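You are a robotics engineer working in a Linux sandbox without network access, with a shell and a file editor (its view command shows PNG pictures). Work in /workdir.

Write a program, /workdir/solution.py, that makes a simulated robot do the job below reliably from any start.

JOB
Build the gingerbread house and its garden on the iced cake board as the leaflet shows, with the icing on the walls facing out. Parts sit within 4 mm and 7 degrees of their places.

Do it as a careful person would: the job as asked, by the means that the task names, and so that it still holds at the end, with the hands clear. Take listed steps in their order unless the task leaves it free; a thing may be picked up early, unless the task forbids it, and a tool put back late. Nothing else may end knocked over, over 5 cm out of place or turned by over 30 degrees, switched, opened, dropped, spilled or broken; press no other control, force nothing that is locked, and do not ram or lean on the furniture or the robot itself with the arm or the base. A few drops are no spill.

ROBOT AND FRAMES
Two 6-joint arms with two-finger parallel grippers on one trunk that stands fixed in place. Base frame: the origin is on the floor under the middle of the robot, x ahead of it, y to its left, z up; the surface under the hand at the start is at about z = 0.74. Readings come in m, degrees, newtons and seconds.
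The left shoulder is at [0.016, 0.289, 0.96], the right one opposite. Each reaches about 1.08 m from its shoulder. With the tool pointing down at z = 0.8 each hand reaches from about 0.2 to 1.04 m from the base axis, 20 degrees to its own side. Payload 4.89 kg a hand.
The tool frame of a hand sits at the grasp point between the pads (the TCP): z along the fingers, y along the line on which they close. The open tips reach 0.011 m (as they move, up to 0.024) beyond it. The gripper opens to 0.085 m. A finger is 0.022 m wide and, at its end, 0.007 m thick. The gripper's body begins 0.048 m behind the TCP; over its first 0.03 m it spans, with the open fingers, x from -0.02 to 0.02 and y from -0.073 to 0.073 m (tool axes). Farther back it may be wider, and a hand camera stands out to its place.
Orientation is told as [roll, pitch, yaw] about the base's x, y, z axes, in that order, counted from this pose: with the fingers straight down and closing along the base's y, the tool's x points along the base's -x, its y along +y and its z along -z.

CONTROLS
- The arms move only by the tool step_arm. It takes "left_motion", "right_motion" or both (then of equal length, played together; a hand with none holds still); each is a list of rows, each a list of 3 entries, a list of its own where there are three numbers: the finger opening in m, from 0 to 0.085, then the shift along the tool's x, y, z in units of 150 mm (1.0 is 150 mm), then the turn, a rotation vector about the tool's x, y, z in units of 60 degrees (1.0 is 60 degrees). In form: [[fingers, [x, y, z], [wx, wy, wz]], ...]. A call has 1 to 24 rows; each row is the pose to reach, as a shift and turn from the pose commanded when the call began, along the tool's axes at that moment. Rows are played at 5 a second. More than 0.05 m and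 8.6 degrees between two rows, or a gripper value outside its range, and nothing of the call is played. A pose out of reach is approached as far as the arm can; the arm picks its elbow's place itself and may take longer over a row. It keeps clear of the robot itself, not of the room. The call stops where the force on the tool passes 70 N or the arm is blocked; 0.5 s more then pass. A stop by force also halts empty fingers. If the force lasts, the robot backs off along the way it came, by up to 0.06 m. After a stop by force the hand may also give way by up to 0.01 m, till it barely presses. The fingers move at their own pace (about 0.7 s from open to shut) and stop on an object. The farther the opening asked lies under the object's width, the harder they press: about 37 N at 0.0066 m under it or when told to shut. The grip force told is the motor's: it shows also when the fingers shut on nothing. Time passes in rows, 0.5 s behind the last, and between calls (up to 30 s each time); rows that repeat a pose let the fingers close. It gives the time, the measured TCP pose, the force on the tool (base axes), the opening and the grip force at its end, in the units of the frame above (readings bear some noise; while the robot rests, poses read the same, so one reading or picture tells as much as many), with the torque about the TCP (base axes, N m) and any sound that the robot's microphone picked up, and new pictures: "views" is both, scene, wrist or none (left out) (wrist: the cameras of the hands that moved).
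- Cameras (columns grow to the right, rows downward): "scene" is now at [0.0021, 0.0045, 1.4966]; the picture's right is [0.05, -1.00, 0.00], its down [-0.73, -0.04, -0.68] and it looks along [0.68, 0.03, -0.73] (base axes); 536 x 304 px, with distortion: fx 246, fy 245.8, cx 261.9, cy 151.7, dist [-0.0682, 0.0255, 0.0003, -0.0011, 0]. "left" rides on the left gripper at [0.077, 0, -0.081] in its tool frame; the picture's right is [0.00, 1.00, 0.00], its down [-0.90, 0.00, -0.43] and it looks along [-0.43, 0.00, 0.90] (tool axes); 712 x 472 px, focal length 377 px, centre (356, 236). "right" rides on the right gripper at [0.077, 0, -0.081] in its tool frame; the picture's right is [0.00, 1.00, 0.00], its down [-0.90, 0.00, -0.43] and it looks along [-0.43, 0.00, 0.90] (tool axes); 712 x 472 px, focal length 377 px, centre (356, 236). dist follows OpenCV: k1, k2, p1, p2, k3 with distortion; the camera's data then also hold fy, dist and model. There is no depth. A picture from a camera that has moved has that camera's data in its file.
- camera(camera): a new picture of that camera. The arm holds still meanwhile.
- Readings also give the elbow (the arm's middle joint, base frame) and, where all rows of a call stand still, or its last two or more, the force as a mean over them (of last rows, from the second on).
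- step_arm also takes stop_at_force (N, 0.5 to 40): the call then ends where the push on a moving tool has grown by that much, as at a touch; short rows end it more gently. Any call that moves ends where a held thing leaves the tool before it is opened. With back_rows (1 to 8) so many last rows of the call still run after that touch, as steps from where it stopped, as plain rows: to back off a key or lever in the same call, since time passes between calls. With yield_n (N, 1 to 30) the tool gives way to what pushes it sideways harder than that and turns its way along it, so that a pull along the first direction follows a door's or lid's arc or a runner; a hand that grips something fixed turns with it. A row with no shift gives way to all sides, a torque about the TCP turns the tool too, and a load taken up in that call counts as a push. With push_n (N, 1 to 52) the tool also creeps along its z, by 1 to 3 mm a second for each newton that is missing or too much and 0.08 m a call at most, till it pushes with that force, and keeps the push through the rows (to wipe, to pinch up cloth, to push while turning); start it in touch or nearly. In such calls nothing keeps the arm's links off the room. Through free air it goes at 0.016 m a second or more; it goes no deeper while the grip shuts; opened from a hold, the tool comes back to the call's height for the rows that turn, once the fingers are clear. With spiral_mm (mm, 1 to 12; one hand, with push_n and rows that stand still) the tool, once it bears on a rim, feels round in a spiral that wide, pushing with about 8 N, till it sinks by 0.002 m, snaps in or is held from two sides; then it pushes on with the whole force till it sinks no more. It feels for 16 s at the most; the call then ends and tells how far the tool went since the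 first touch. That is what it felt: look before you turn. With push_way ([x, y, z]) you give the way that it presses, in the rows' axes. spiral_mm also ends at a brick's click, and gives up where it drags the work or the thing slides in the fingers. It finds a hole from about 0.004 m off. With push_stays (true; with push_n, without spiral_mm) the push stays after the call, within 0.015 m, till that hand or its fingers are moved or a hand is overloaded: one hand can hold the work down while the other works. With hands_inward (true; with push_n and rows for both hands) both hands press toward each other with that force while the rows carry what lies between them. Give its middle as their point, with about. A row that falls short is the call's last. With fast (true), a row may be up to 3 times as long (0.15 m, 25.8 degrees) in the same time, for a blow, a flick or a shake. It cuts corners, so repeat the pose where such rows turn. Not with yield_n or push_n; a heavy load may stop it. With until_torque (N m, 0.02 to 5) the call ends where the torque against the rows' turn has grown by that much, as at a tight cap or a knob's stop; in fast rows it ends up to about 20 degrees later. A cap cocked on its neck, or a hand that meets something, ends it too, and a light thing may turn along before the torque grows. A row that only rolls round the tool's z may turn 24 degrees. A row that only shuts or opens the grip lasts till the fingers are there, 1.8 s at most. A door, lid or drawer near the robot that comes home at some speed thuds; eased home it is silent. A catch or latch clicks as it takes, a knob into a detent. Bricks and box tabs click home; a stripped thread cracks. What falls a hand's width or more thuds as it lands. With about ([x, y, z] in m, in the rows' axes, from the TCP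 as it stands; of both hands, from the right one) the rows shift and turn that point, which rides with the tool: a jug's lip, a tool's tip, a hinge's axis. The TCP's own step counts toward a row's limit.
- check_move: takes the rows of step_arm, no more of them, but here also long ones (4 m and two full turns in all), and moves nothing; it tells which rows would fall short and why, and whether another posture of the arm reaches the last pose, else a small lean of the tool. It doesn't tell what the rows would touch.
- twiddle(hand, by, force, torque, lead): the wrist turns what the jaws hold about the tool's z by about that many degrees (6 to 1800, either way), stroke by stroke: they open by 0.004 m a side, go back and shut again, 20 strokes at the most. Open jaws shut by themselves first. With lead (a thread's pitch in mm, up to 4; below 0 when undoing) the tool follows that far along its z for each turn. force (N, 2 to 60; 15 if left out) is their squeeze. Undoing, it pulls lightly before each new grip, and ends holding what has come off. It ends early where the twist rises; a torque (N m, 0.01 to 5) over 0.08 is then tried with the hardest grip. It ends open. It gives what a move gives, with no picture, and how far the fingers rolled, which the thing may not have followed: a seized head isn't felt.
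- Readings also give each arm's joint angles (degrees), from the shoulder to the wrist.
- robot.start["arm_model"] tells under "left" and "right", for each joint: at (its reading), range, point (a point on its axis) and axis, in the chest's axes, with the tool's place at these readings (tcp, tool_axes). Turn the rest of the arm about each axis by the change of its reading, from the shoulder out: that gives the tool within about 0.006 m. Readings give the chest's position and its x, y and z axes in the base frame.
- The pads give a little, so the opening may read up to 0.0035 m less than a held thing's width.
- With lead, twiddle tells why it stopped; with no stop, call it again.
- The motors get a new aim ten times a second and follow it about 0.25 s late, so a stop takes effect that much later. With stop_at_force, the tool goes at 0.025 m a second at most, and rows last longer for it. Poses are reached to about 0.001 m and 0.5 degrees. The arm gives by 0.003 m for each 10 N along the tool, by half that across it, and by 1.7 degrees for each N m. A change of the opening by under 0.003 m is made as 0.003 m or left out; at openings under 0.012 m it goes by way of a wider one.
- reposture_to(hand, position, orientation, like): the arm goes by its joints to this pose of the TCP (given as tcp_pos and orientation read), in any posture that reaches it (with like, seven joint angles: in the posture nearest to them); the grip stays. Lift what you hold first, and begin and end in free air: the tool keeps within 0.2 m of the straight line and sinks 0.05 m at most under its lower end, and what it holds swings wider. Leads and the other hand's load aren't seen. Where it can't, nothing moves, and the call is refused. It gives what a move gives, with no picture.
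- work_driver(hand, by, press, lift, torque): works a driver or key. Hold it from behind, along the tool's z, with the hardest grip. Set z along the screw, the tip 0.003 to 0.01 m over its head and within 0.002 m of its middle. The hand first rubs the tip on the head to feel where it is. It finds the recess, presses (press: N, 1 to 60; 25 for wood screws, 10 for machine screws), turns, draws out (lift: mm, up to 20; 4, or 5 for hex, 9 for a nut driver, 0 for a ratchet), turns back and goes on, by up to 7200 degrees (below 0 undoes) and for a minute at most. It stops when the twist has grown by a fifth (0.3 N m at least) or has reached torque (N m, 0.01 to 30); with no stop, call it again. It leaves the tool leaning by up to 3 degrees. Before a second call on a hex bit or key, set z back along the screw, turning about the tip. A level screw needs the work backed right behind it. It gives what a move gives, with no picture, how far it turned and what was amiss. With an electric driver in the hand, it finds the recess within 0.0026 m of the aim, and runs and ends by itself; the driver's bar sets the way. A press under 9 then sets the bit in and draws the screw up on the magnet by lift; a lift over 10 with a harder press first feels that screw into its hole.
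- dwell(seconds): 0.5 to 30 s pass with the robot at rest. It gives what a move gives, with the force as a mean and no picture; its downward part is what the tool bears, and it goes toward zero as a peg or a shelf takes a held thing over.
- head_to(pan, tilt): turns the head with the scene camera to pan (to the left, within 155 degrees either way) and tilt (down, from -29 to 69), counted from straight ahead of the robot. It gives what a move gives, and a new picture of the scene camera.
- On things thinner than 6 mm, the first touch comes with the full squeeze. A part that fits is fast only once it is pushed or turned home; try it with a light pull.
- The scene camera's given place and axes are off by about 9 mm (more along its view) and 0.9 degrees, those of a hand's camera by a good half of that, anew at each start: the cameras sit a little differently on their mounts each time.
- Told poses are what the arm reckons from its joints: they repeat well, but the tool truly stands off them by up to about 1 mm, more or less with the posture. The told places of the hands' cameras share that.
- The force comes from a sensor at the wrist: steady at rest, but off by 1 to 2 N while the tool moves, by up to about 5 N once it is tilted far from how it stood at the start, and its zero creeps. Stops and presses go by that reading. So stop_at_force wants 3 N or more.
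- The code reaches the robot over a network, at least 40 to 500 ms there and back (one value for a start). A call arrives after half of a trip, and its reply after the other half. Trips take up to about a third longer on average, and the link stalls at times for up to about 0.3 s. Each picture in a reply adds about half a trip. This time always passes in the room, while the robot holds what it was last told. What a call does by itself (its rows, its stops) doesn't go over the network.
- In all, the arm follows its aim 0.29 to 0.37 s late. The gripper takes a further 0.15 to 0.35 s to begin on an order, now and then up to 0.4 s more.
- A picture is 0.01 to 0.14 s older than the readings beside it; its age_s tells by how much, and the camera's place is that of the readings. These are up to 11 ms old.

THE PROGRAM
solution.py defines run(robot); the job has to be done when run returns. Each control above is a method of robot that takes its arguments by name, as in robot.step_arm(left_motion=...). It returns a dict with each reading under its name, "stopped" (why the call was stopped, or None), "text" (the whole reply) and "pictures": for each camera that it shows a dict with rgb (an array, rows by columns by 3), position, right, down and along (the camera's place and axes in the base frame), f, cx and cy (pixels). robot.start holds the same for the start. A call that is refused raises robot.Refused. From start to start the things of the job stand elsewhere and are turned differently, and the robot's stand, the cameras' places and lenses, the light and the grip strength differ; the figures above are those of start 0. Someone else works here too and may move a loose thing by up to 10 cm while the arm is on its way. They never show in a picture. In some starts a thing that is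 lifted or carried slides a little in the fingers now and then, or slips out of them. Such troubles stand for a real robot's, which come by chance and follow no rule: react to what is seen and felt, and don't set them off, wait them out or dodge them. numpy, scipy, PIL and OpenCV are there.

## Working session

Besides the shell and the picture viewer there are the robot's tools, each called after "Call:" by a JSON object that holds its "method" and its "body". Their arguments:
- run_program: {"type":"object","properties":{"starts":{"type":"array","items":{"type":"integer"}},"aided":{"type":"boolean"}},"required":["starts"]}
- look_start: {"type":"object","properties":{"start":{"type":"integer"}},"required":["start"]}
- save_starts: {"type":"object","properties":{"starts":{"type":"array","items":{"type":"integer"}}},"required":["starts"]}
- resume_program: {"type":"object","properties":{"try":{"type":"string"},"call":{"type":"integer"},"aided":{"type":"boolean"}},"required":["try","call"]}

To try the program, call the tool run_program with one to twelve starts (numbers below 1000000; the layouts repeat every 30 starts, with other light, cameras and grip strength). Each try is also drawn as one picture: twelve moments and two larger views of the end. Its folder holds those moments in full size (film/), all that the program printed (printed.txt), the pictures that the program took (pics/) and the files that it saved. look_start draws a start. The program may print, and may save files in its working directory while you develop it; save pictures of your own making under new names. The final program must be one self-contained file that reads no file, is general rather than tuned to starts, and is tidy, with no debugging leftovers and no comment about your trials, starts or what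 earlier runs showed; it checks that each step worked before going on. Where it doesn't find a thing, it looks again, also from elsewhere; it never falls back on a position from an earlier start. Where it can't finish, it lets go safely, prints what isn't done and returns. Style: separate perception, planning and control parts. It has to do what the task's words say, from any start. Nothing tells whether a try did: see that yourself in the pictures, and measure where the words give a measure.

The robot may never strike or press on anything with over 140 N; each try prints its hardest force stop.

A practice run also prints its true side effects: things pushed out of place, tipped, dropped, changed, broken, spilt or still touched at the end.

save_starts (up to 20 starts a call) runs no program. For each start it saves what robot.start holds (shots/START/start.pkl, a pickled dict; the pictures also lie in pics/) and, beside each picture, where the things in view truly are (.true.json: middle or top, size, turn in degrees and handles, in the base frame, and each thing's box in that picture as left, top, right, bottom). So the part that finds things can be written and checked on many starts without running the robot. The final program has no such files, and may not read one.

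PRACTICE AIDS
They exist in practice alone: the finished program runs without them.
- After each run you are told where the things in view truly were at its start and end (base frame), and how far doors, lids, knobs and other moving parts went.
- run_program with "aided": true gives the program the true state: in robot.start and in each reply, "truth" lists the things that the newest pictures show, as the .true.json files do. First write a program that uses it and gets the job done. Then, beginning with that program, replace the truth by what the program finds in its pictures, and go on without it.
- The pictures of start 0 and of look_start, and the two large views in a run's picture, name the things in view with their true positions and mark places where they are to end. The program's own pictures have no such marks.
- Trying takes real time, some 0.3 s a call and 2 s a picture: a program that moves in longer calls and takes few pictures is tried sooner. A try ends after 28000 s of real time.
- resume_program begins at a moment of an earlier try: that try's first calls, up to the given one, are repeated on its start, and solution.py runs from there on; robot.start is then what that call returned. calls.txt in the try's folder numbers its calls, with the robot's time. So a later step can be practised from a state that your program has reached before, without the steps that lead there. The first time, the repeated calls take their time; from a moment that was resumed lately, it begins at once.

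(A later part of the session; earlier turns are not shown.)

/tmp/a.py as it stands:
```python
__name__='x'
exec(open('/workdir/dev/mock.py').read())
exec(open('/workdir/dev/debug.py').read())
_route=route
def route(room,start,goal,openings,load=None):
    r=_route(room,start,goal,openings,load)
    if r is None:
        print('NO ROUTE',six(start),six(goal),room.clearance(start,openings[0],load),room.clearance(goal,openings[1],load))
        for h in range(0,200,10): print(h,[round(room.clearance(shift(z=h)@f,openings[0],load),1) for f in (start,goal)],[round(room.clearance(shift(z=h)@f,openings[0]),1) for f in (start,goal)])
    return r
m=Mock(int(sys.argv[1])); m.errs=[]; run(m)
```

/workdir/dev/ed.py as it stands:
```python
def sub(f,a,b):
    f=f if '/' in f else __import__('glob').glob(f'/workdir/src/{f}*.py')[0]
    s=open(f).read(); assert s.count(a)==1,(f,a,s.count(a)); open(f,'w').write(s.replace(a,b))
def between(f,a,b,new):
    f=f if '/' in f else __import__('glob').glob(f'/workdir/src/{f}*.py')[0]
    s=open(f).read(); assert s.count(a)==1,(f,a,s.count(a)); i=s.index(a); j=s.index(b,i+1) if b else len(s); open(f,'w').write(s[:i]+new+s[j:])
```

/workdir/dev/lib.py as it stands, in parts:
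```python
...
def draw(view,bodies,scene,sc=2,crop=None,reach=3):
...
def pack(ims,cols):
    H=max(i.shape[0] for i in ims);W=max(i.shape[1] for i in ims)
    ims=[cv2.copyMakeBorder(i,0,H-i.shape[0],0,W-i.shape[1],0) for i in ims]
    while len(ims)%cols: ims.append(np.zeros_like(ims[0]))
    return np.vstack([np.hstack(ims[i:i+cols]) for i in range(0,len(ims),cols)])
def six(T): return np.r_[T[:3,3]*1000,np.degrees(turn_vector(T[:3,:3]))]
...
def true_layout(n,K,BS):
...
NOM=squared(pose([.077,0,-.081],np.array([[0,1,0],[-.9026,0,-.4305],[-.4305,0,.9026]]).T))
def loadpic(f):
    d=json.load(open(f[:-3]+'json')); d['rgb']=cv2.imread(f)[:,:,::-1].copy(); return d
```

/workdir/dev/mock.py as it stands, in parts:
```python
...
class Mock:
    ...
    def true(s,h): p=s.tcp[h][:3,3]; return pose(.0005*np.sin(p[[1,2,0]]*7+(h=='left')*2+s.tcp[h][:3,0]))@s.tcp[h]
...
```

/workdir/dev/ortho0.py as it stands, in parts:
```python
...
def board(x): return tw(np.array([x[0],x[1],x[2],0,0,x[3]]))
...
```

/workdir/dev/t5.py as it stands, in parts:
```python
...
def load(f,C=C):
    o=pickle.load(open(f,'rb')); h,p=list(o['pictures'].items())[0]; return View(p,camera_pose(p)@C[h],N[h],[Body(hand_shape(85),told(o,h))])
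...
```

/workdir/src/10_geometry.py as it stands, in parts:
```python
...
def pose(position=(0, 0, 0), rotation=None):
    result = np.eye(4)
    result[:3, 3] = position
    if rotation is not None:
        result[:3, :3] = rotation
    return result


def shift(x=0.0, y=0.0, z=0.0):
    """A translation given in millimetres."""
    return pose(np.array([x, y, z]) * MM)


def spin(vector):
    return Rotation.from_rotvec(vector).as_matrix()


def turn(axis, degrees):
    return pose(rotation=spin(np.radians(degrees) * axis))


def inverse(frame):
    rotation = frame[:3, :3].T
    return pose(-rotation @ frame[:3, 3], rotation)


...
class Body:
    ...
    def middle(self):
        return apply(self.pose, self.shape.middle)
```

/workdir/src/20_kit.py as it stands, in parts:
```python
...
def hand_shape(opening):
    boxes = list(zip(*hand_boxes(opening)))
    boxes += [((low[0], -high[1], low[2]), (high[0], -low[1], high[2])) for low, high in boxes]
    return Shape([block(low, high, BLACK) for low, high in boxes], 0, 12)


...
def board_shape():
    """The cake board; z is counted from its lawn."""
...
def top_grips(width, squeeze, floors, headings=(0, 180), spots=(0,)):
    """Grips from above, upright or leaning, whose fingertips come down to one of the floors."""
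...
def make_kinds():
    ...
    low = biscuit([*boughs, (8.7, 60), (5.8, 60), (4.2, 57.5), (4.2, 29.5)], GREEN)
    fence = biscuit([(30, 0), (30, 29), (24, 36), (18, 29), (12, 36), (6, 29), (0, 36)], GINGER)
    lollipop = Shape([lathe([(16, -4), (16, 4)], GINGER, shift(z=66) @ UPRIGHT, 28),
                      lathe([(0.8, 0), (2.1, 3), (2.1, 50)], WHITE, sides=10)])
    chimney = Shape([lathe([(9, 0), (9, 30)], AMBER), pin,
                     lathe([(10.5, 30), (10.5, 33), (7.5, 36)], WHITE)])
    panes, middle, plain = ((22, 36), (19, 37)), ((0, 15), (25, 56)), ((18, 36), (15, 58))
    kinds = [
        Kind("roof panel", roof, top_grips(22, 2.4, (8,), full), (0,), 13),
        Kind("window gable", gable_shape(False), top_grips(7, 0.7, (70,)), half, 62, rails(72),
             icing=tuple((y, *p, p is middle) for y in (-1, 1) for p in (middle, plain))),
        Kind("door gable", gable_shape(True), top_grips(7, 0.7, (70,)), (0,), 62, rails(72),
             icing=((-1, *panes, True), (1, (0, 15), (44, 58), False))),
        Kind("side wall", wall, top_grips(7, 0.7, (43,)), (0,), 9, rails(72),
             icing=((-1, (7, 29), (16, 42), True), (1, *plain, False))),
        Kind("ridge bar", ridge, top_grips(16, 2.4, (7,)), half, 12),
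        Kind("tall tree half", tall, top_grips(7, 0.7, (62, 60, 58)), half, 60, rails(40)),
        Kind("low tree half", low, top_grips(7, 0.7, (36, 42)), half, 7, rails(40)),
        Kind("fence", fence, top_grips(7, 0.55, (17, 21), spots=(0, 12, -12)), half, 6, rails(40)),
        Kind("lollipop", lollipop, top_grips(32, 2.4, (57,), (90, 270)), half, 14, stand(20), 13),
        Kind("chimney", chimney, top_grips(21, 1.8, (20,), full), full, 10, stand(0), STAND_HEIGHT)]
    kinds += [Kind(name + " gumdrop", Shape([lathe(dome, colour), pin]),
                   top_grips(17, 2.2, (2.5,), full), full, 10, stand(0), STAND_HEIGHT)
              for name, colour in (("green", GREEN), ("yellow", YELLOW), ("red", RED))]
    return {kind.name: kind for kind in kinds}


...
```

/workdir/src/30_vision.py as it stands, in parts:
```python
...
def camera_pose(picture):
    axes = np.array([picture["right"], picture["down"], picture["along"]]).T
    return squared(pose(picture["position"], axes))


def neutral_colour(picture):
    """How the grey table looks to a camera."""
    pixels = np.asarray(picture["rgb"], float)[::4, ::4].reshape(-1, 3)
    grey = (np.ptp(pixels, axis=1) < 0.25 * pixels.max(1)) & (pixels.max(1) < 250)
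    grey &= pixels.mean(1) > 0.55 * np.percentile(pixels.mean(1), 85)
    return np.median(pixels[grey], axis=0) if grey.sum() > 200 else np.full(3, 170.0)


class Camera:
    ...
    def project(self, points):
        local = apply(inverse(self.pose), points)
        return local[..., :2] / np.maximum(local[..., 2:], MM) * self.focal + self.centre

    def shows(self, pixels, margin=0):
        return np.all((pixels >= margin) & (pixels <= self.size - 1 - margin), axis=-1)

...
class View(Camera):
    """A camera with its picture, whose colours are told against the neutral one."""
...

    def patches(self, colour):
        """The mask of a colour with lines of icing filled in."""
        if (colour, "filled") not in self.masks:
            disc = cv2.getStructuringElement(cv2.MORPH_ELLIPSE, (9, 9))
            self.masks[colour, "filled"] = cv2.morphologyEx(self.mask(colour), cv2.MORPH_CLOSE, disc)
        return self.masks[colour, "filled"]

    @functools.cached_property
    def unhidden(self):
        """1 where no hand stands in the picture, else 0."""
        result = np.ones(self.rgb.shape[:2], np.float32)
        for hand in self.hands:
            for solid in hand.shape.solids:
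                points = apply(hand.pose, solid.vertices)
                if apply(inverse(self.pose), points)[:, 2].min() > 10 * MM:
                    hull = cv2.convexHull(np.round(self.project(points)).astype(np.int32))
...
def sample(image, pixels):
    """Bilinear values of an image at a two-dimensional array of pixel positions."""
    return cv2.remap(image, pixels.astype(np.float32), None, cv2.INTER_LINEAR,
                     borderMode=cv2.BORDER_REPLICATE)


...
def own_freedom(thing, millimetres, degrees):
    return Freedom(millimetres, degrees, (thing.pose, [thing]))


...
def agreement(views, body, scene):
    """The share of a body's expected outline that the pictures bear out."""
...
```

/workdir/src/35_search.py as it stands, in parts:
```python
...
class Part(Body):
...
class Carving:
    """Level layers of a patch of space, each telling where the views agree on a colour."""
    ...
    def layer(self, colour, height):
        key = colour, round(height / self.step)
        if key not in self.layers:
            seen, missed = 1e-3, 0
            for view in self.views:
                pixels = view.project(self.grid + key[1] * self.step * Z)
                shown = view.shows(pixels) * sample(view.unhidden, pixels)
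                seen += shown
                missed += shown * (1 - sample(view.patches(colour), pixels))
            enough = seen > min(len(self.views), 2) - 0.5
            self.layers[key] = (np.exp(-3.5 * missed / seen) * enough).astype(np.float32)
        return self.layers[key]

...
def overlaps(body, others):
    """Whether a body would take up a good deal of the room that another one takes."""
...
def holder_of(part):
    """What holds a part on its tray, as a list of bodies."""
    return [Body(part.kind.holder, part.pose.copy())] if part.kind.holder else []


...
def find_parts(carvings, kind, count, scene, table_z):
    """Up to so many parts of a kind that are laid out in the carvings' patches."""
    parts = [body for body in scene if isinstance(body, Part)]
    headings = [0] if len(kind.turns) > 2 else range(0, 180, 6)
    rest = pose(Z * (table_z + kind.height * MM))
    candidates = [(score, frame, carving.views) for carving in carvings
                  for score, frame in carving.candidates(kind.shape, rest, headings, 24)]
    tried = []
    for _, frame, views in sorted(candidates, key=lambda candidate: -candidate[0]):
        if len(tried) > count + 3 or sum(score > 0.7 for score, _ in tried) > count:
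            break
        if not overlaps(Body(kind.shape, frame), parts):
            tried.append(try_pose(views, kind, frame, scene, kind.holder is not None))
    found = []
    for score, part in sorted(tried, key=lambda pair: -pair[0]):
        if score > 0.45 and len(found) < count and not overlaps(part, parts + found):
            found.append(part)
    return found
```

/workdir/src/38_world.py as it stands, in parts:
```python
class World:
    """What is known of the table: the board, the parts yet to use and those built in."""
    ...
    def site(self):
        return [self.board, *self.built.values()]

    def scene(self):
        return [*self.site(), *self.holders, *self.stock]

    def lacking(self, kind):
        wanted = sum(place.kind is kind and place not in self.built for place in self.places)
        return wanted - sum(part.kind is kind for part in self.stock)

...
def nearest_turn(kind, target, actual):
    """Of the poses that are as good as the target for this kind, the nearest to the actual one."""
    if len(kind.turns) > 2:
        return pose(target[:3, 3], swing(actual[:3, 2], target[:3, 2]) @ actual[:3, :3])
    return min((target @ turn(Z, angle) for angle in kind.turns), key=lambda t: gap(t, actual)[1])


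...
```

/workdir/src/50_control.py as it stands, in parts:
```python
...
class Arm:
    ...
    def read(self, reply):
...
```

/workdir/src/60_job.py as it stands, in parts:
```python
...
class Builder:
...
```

View /workdir/v/a.png

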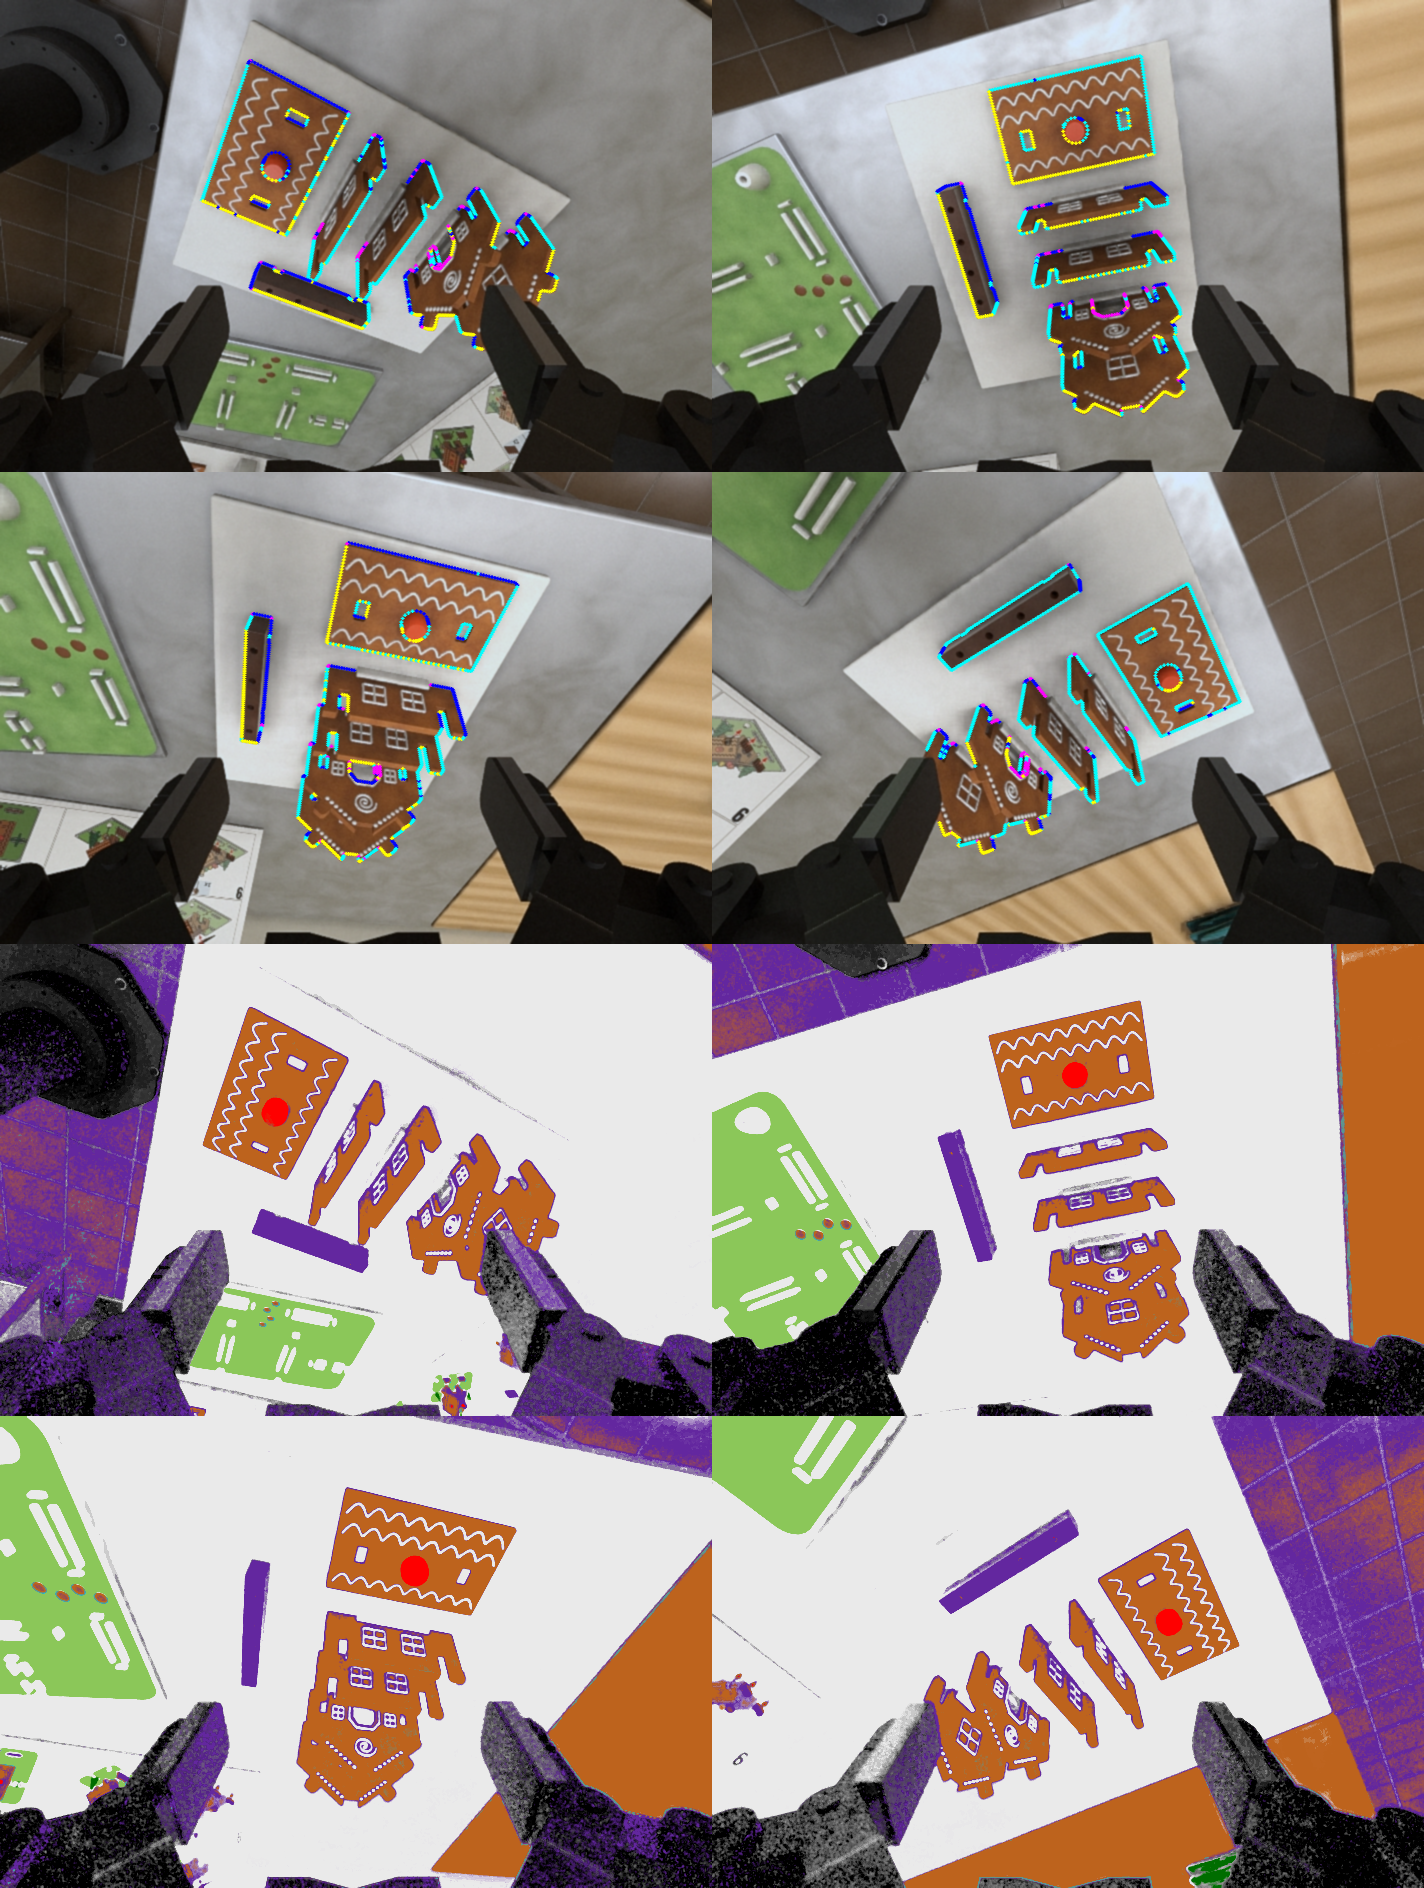

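```bash
cd /workdir; export OMP_NUM_THREADS=1 OPENBLAS_NUM_THREADS=1; python - <<'E'
exec(open('dev/ed.py').read())
sub('30','''    @functools.cached_property''','''    def islands(self, colour):
        """The patches of a colour but for those that, like a floor, run out of the picture."""
        if (colour, "islands") not in self.masks:
            patches = self.patches(colour)
            labels = cv2.connectedComponents((patches > 0.3).astype(np.uint8))[1]
            rim = np.concatenate([labels[0], labels[-1], labels[:, 0], labels[:, -1]])
            self.masks[colour, "islands"] = patches * ~np.isin(labels, rim)
        return self.masks[colour, "islands"]

    @functools.cached_property''')
between('35','''            seen, missed = 1e-3, 0''','''        return self.layers[key]''','''            ayes, noes = 1e-3, 0
            for view in self.views:
                pixels = view.project(self.grid + key[1] * self.step * Z)
                shown = view.shows(pixels) * sample(view.unhidden, pixels)
                ayes += shown * sample(view.islands(colour), pixels)
                noes += shown * (1 - sample(view.patches(colour), pixels))
            support = np.minimum(1, ayes / min(len(self.views), 2.5)) ** 2
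            self.layers[key] = (np.exp(-3.5 * noes / (ayes + noes)) * support).astype(np.float32)
''')
sub('35','''len(tried) > count + 3 or sum(score > 0.7 for score, _ in tried) > count:''','''len(tried) > 11 or len(sure) >= count and len(tried) > count:''')
sub('35','''        if len(tried) > 11''','''        sure = [part for score, part in tried if score > 0.68]
        if len(tried) > 11''')
sub('35','''overlaps(Body(kind.shape, frame), parts):''','''overlaps(Body(kind.shape, frame), parts + sure):''')
sub('20','top_grips(22, 2.4,','top_grips(21.6, 1.1,')
sub('20','top_grips(16, 2.4,','top_grips(16, 1.2,')
sub('20','top_grips(32, 2.4,','top_grips(31.6, 1.1,')
sub('20','top_grips(21, 1.8,','top_grips(20.8, 1.15,')
sub('20','top_grips(17, 2.2,','top_grips(16.7, 1.15,')
E
cat > /tmp/b.py <<'E'
exec(open('/workdir/dev/lib.py').read())
V={}
for h,C in(('left',shift(.4,6,-9.6)@turn(Z,.1)),('right',pose(np.array([1.6,-1.1,7])*MM,spin(np.radians([-.3,-.3,.2]))))):
    fs=sorted(glob.glob(f'/workdir/runs/010_start0/pics/*{h}.png')); P=[loadpic(f) for f in fs[:17]]; nt=neutral_colour(P[0])
    V[h]=[View(p,camera_pose(p)@C,nt,[Body(hand_shape(85),camera_pose(p)@inverse(NOM))]) for p in P]
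_tp=try_pose
def try_pose(*a):
    r=_tp(*a); print(f'{r[0]:.2f}'+'*'*bool(min(np.linalg.norm(p.middle()-r[1].middle())+gap(nearest_turn(p.kind,p.pose,r[1].pose),r[1].pose)[1]/2000 for p in parts if p.kind is r[1].kind)<.008),end=' '); return r
for r,(a,o) in enumerate(((0,.33),(-.1,.38),(.08,.28))):
    b=Builder.__new__(Builder); w=b.world=World(); board,parts=true_layout(0,w.kinds,board_shape()); w.board=board
    cs=[Carving(V[h][5+4*r:9+4*r],board.pose[:3,3]+(a,o*s,0),.26) for h,s in(('left',1),('right',-1))]; t=time.time()
    for k in w.kinds.values():
        print(k.name,end=': ')
        for p in find_parts(cs,k,w.lacking(k),w.scene(),w.table_z): w.stock.append(p); w.holders+=holder_of(p)
        print()
    print(len(w.stock),time.time()-t)
    if r==0: cv2.imwrite('/workdir/v/a.png',pack([draw(v,w.stock,w.scene(),1) for v in cs[1].views],2))
E
python /tmp/b.py
```

```text
roof panel: 0.97* 0.97* 0.10 
window gable: 0.98* 0.28 
door gable: 0.22 0.29 0.44 0.10 0.15 0.30 0.78* 
side wall: 0.41 0.13 0.17 0.13 0.12 0.94* 0.14 0.10 0.07 0.05 0.09 0.09 
ridge bar: 0.88* 0.10 
tall tree half: 0.74* 0.77* 0.44 
low tree half: 0.71* 0.71* 0.04 
fence: 0.25 0.28 0.60* 0.66* 0.27 0.00 
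lollipop: 0.92* 0.32 
chimney: 0.69* 
green gumdrop: 0.76* 0.05 
yellow gumdrop: 0.65* 
red gumdrop: 0.75* 
17 14.23359751701355
roof panel: 0.96* 0.96* 0.09 
window gable: 0.20 0.25 0.25 0.09 0.25 0.60* 0.04 0.18 0.10 0.29 0.16 0.17 
door gable: 0.26 0.14 0.05 0.12 0.46 0.15 0.07 0.06 0.07 0.06 0.09 0.11 
side wall: 0.51 0.03 0.34 0.04 0.16 0.03 0.11 0.08 0.94* 0.10 0.11 0.11 
ridge bar: 0.89* 0.08 
tall tree half: 0.74* 0.11 0.70* 
low tree half: 0.19 0.19 0.49 0.31 0.12 0.17 0.05 0.17 0.15 0.03 0.07 0.03 
fence: 0.61* 0.00 0.27 0.58* 0.00 0.17 0.09 0.16 0.29 
lollipop: 0.91* 0.22 
chimney: 0.72* 
green gumdrop: 0.76* 0.26 
yellow gumdrop: 0.67* 
red gumdrop: 0.74* 0.19 
17 16.60498595237732
roof panel: 0.96* 0.95* 0.08 
window gable: 0.95* 0.31 
door gable: 0.90* 0.35 
side wall: 1.02* 0.91* 0.01 
ridge bar: 0.92* 0.05 
tall tree half: 0.76* 0.77* 0.45 
low tree half: 0.72* 0.71* 0.03 
fence: 0.56* 0.60* 0.00 0.00 0.00 0.29 0.18 0.30 0.08 0.27 0.21 
lollipop: 0.84* 0.28 
chimney: 0.71* 
green gumdrop: 0.79* 
yellow gumdrop: 0.66* 
red gumdrop: 0.78* 
18 11.71370553970337
```

View /workdir/v/a.png

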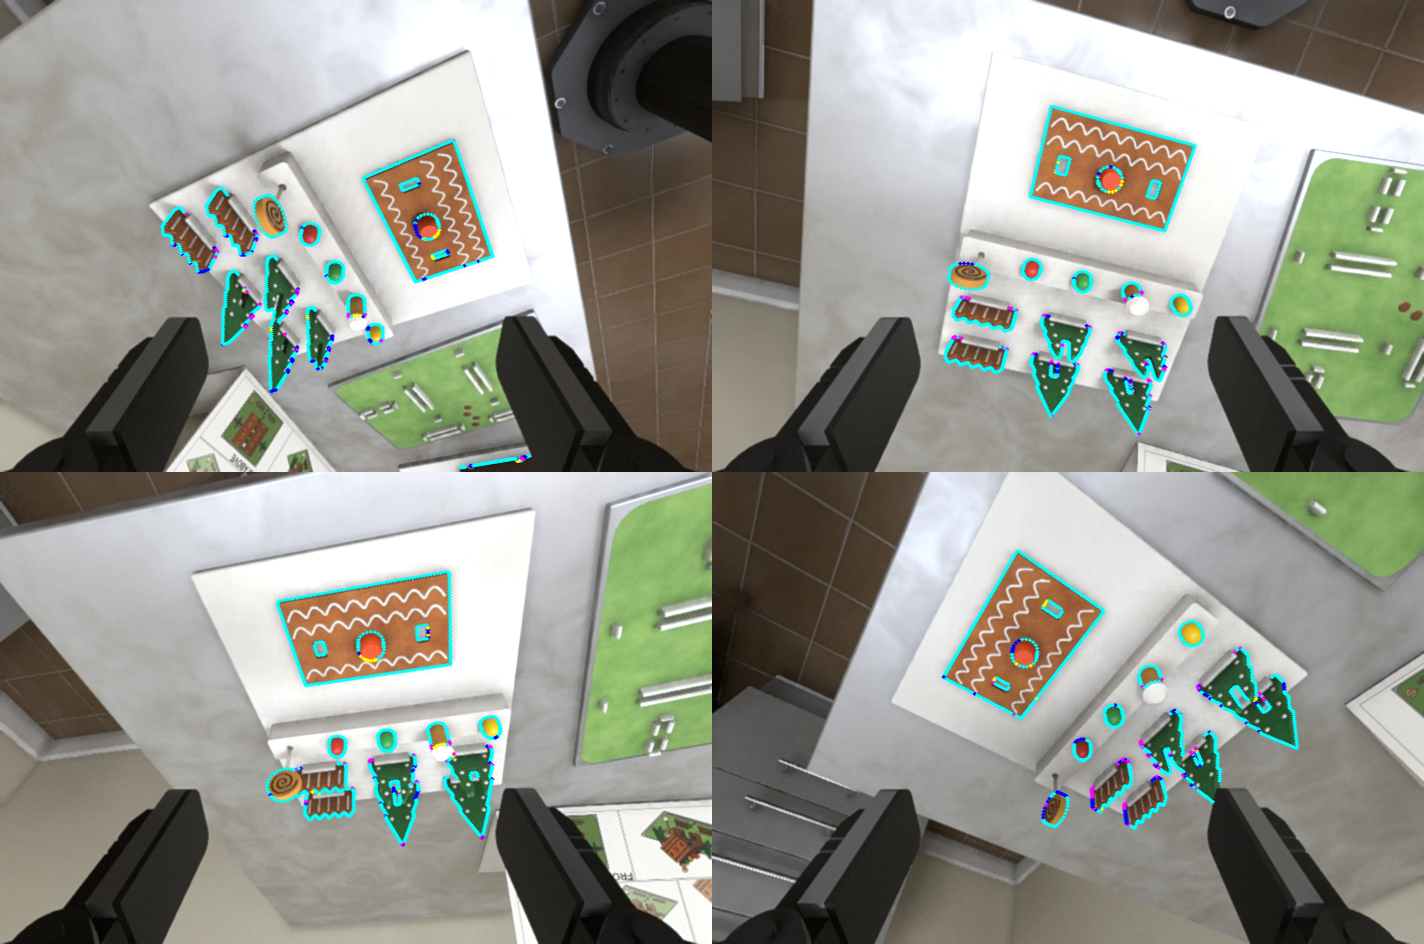

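```bash
cd /workdir; export OMP_NUM_THREADS=1 OPENBLAS_NUM_THREADS=1; ls -la --time-style=full-iso runs/01[12]*/film.png; cat > /tmp/c.py <<'E'
exec(open('/workdir/dev/lib.py').read())
K=make_kinds(); BS=board_shape(); A=[]
for n in range(30):
    b,P=true_layout(n,K,BS); d=[p for p in P if p.kind.name=='door gable'][0]
    A.append(sorted([list(six(inverse(d.pose)@p.pose)[[1,0,5]]) for p in P[:4]]))
print(np.mean(A,0),np.std(A,0))
print(json.load(open('/workdir/shots/0/pics/000_scene.true.json'))['things'])
E
python /tmp/c.py | cut -c1-3800; python /tmp/a.py 0 | tail -26
```

```text
-rw-r--r-- 1 agent agent 1300668 1970-01-01 00:00:00.000000000 +0000 runs/011_start0/film.png
-rw-r--r-- 1 agent agent 1430512 1970-01-01 00:00:00.000000000 +0000 runs/012_start3/film.png
-rw-r--r-- 1 agent agent 1438589 1970-01-01 00:00:00.000000000 +0000 runs/012_start32/film.png
-rw-r--r-- 1 agent agent 1474152 1970-01-01 00:00:00.000000000 +0000 runs/012_start37/film.png
[[-109.94    0.1     0.  ]
 [ -59.95    0.09    0.  ]
 [   0.      0.      0.  ]
 [  60.02    0.04    0.  ]] [[0.35 0.56 0.  ]
 [0.3  0.47 0.  ]
 [0.   0.   0.  ]
 [0.16 0.47 0.  ]]
[{'name': 'iced cake board', 'centre': [0.659, 0.027, 0.752], 'size': [0.3, 0.22, 0.024], 'yaw': -173.0, 'tilt': 0, 'foot_top_z': [0.74, 0.764], 'box': [237, 134, 296, 195]}, {'name': 'side wall', 'centre': [0.634, 0.385, 0.781], 'size': [0.124, 0.007, 0.062], 'yaw': -93.0, 'tilt': 0, 'foot_top_z': [0.75, 0.812], 'box': [157, 151, 190, 165]}, {'name': 'side wall', 'centre': [0.684, 0.382, 0.781], 'size': [0.124, 0.007, 0.062], 'yaw': -93.0, 'tilt': 0, 'foot_top_z': [0.75, 0.812], 'box': [161, 142, 194, 155]}, {'name': 'door gable', 'centre': [0.743, 0.379, 0.799], 'size': [0.124, 0.007, 0.098], 'yaw': -93.0, 'tilt': 0, 'foot_top_z': [0.75, 0.848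], 'box': [167, 127, 198, 146]}, {'name': 'window gable', 'centre': [0.803, 0.376, 0.799], 'size': [0.124, 0.007, 0.098], 'yaw': -93.0, 'tilt': 0, 'foot_top_z': [0.75, 0.848], 'box': [172, 117, 202, 136]}, {'name': 'roof panel', 'centre': [0.561, 0.389, 0.761], 'size': [0.136, 0.085, 0.022], 'yaw': -93.0, 'tilt': 0, 'foot_top_z': [0.75, 0.772], 'box': [148, 167, 190, 188]}, {'name': 'roof panel', 'centre': [0.59, -0.28, 0.761], 'size': [0.136, 0.085, 0.022], 'yaw': -90.0, 'tilt': 0, 'foot_top_z': [0.75, 0.772], 'box': [323, 166, 363, 185]}, {'name': 'chocolate ridge bar', 'centre': [0.652, 0.259, 0.763], 'size': [0.016, 0.132, 0.026], 'yaw': -93.0, 'tilt': 0, 'foot_top_z': [0.75, 0.776], 'box': [200, 145, 213, 173]}, {'name': 'gumdrop', 'centre': [0.695, -0.33, 0.777], 'size': [0.017, 0.017, 0.028], 'yaw': -90.0, 'tilt': 0, 'foot_top_z': [0.762, 0.791]}, {'name': 'gumdrop', 'centre': [0.695, -0.18, 0.777], 'size': [0.017, 0.017, 0.028], 'yaw': -90.0, 'tilt': 0, 'foot_top_z': [0.762, 0.791]}, {'name': 'gumdrop', 'centre': [0.695, -0.28, 0.777], 'size': [0.017, 0.017, 0.028], 'yaw': -90.0, 'tilt': 0, 'foot_top_z': [0.762, 0.791]}, {'name': 'wafer chimney', 'centre': [0.695, -0.23, 0.785], 'size': [0.021, 0.021, 0.046], 'yaw': -90.0, 'tilt': 0, 'foot_top_z': [0.762, 0.808], 'box': [325, 144, 331, 153]}, {'name': 'swirl lollipop', 'centre': [0.696, -0.38, 0.794], 'size': [0.032, 0.008, 0.082], 'yaw': -90.0, 'tilt': 2, 'foot_top_z': [0.753, 0.835], 'box': [362, 141, 370, 153]}, {'name': 'low tree half', 'centre': [0.76, -0.195, 0.78], 'size': [0.052, 0.007, 0.06], 'yaw': -90.0, 'tilt': 0, 'foot_top_z': [0.75, 0.81], 'box': [309, 134, 322, 145]}, {'name': 'tall tree half', 'centre': [0.81, -0.195, 0.789], 'size': [0.052, 0.007, 0.078], 'yaw': -90.0, 'tilt': 0, 'foot_top_z': [0.75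, 0.828], 'box': [308, 122, 320, 137]}, {'name': 'low tree half', 'centre': [0.76, -0.28, 0.78], 'size': [0.052, 0.007, 0.06], 'yaw': -90.0, 'tilt': 0, 'foot_top_z': [0.75, 0.81], 'box': [329, 134, 342, 145]}]
170 [np.float64(40.0), np.float64(40.0)] [np.float64(40.0), np.float64(40.0)]
180 [np.float64(40.0), np.float64(40.0)] [np.float64(40.0), np.float64(40.0)]
190 [np.float64(40.0), np.float64(40.0)] [np.float64(40.0), np.float64(40.0)]
NO ROUTE [ 760.7 -279.6  855.8  126.7  127.8    0.6] [ 773.2   11.9  833.    10.8 -179.6   -0. ] 29.921877171805026 10.673193254886211
0 [np.float64(29.9), np.float64(10.7)] [np.float64(29.9), np.float64(24.1)]
10 [np.float64(34.1), np.float64(9.8)] [np.float64(34.1), np.float64(31.3)]
20 [np.float64(40.0), np.float64(5.8)] [np.float64(40.0), np.float64(39.0)]
30 [np.float64(40.0), np.float64(6.0)] [np.float64(40.0), np.float64(40.0)]
40 [np.float64(40.0), np.float64(12.5)] [np.float64(40.0), np.float64(40.0)]
50 [np.float64(40.0), np.float64(20.1)] [np.float64(40.0), np.float64(40.0)]
60 [np.float64(40.0), np.float64(27.2)] [np.float64(40.0), np.float64(40.0)]
70 [np.float64(40.0), np.float64(27.3)] [np.float64(40.0), np.float64(40.0)]
80 [np.float64(40.0), np.float64(30.0)] [np.float64(40.0), np.float64(40.0)]
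90 [np.float64(40.0), np.float64(35.4)] [np.float64(40.0), np.float64(40.0)]
100 [np.float64(40.0), np.float64(40.0)] [np.float64(40.0), np.float64(40.0)]
110 [np.float64(40.0), np.float64(40.0)] [np.float64(40.0), np.float64(40.0)]
120 [np.float64(40.0), np.float64(40.0)] [np.float64(40.0), np.float64(40.0)]
130 [np.float64(40.0), np.float64(40.0)] [np.float64(40.0), np.float64(40.0)]
140 [np.float64(40.0), np.float64(40.0)] [np.float64(40.0), np.float64(40.0)]
150 [np.float64(40.0), np.float64(40.0)] [np.float64(40.0), np.float64(40.0)]
160 [np.float64(40.0), np.float64(40.0)] [np.float64(40.0), np.float64(40.0)]
170 [np.float64(40.0), np.float64(40.0)] [np.float64(40.0), np.float64(40.0)]
180 [np.float64(40.0), np.float64(40.0)] [np.float64(40.0), np.float64(40.0)]
190 [np.float64(40.0), np.float64(40.0)] [np.float64(40.0), np.float64(40.0)]
Trouble: the right arm has no free way.
[217 416s c93] END built 11
```

```bash
cd /workdir; export OMP_NUM_THREADS=1 OPENBLAS_NUM_THREADS=1; ls runs/010_start0/pics | grep png | tail -38 | tr '\n' ' '; cat > /tmp/c.py <<'E'
exec(open('/workdir/dev/lib.py').read())
C={'left':shift(.4,6,-9.6)@turn(Z,.1),'right':pose(np.array([1.6,-1.1,7])*MM,spin(np.radians([-.3,-.3,.2])))}
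D='/workdir/runs/010_start0/pics/'; NT={h:neutral_colour(loadpic(D+f'000_{h}.png')) for h in C}
w=World(); w.board.pose=shift(657.6,26.1,747.6)@turn(Z,-173.1); ims=[]
for (l,r,k,ops,z) in((185,186,5,(21,85),24),(212,213,6,(85,21),25)):
    P={'left':loadpic(D+f'{l}_left.png'),'right':loadpic(D+f'{r}_right.png')}
    hands=[Body(hand_shape(o),camera_pose(p)@inverse(NOM)) for o,p in zip(ops,P.values())]
    V=[View(p,camera_pose(p)@C[h],NT[h],hands) for h,p in P.items()]
    w.built={pl:Part(pl.kind.shape,w.board.pose@pl.pose,pl.kind) for pl in w.places[:k]}
    pl=w.places[k]; part=Part(pl.kind.shape,w.board.pose@pl.pose@shift(z=z),pl.kind); sc=w.site()+[part]
    fr=[own_freedom(v,.7,.12) for v in V]; fit(V,w.site(),sc,fr,(6,3)); fit(V,w.site()+[part],sc,fr+[own_freedom(part,2,2)],(6,4,3,2))
    print(six(inverse(w.board.pose@pl.pose)@part.pose),[agreement([v],part,sc) for v in V])
    ims+=[draw(v,sc,sc,2,(part.middle(),440,360)) for v in V]
cv2.imwrite('/workdir/v/a.png',pack(ims,2))
E
python /tmp/c.py
```

```text
149_left.png 150_right.png 153_left.png 162_left.png 163_right.png 168_left.png 169_right.png 171_left.png 172_right.png 177_left.png 185_left.png 186_right.png 191_left.png 192_right.png 193_left.png 194_right.png 198_left.png 199_right.png 201_left.png 202_right.png 205_right.png 213_right.png 214_left.png 220_right.png 221_left.png 223_right.png 224_left.png 227_right.png 239_right.png 247_right.png 254_right.png 255_left.png 260_right.png 262_left.png 264_right.png 265_left.png 268_right.png 277_right.png [-1.39 -0.74 23.27  1.43  0.01  1.09] [np.float64(0.6019558785713122), np.float64(0.568970080764708)]Traceback (most recent call last):
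  File "/tmp/c.py", line 6, in <module>
    P={'left':loadpic(D+f'{l}_left.png'),'right':loadpic(D+f'{r}_right.png')}
              ~~~~~~~^^^^^^^^^^^^^^^^^^^
  File "<string>", line 64, in loadpic
FileNotFoundError: [Errno 2] No such file or directory: '/workdir/runs/010_start0/pics/212_left.json'
```

View /workdir/v/a.png

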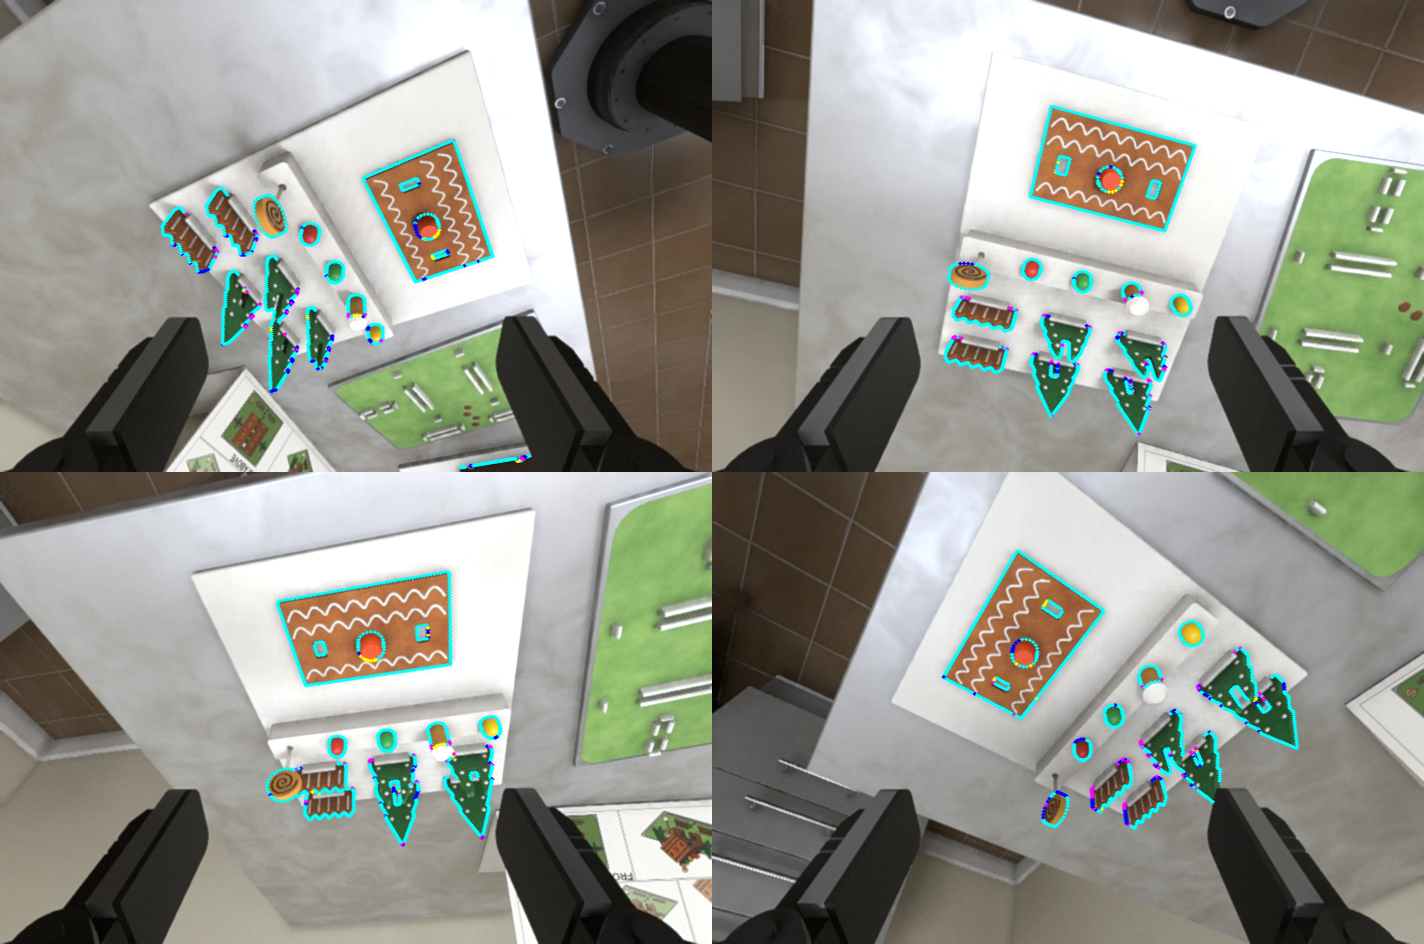

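```bash
cd /workdir; export OMP_NUM_THREADS=1 OPENBLAS_NUM_THREADS=1; rm v/a.png; sed -i 's/(212,213/(214,213/' /tmp/c.py; python /tmp/c.py
```

```text
[-1.39 -0.74 23.27  1.43  0.01  1.09] [np.float64(0.6019558785713122), np.float64(0.568970080764708)]
[-1.2   0.34 24.7   0.46  0.63 -0.7 ] [np.float64(0.5876460003459997), np.float64(0.4774193548387097)]
```

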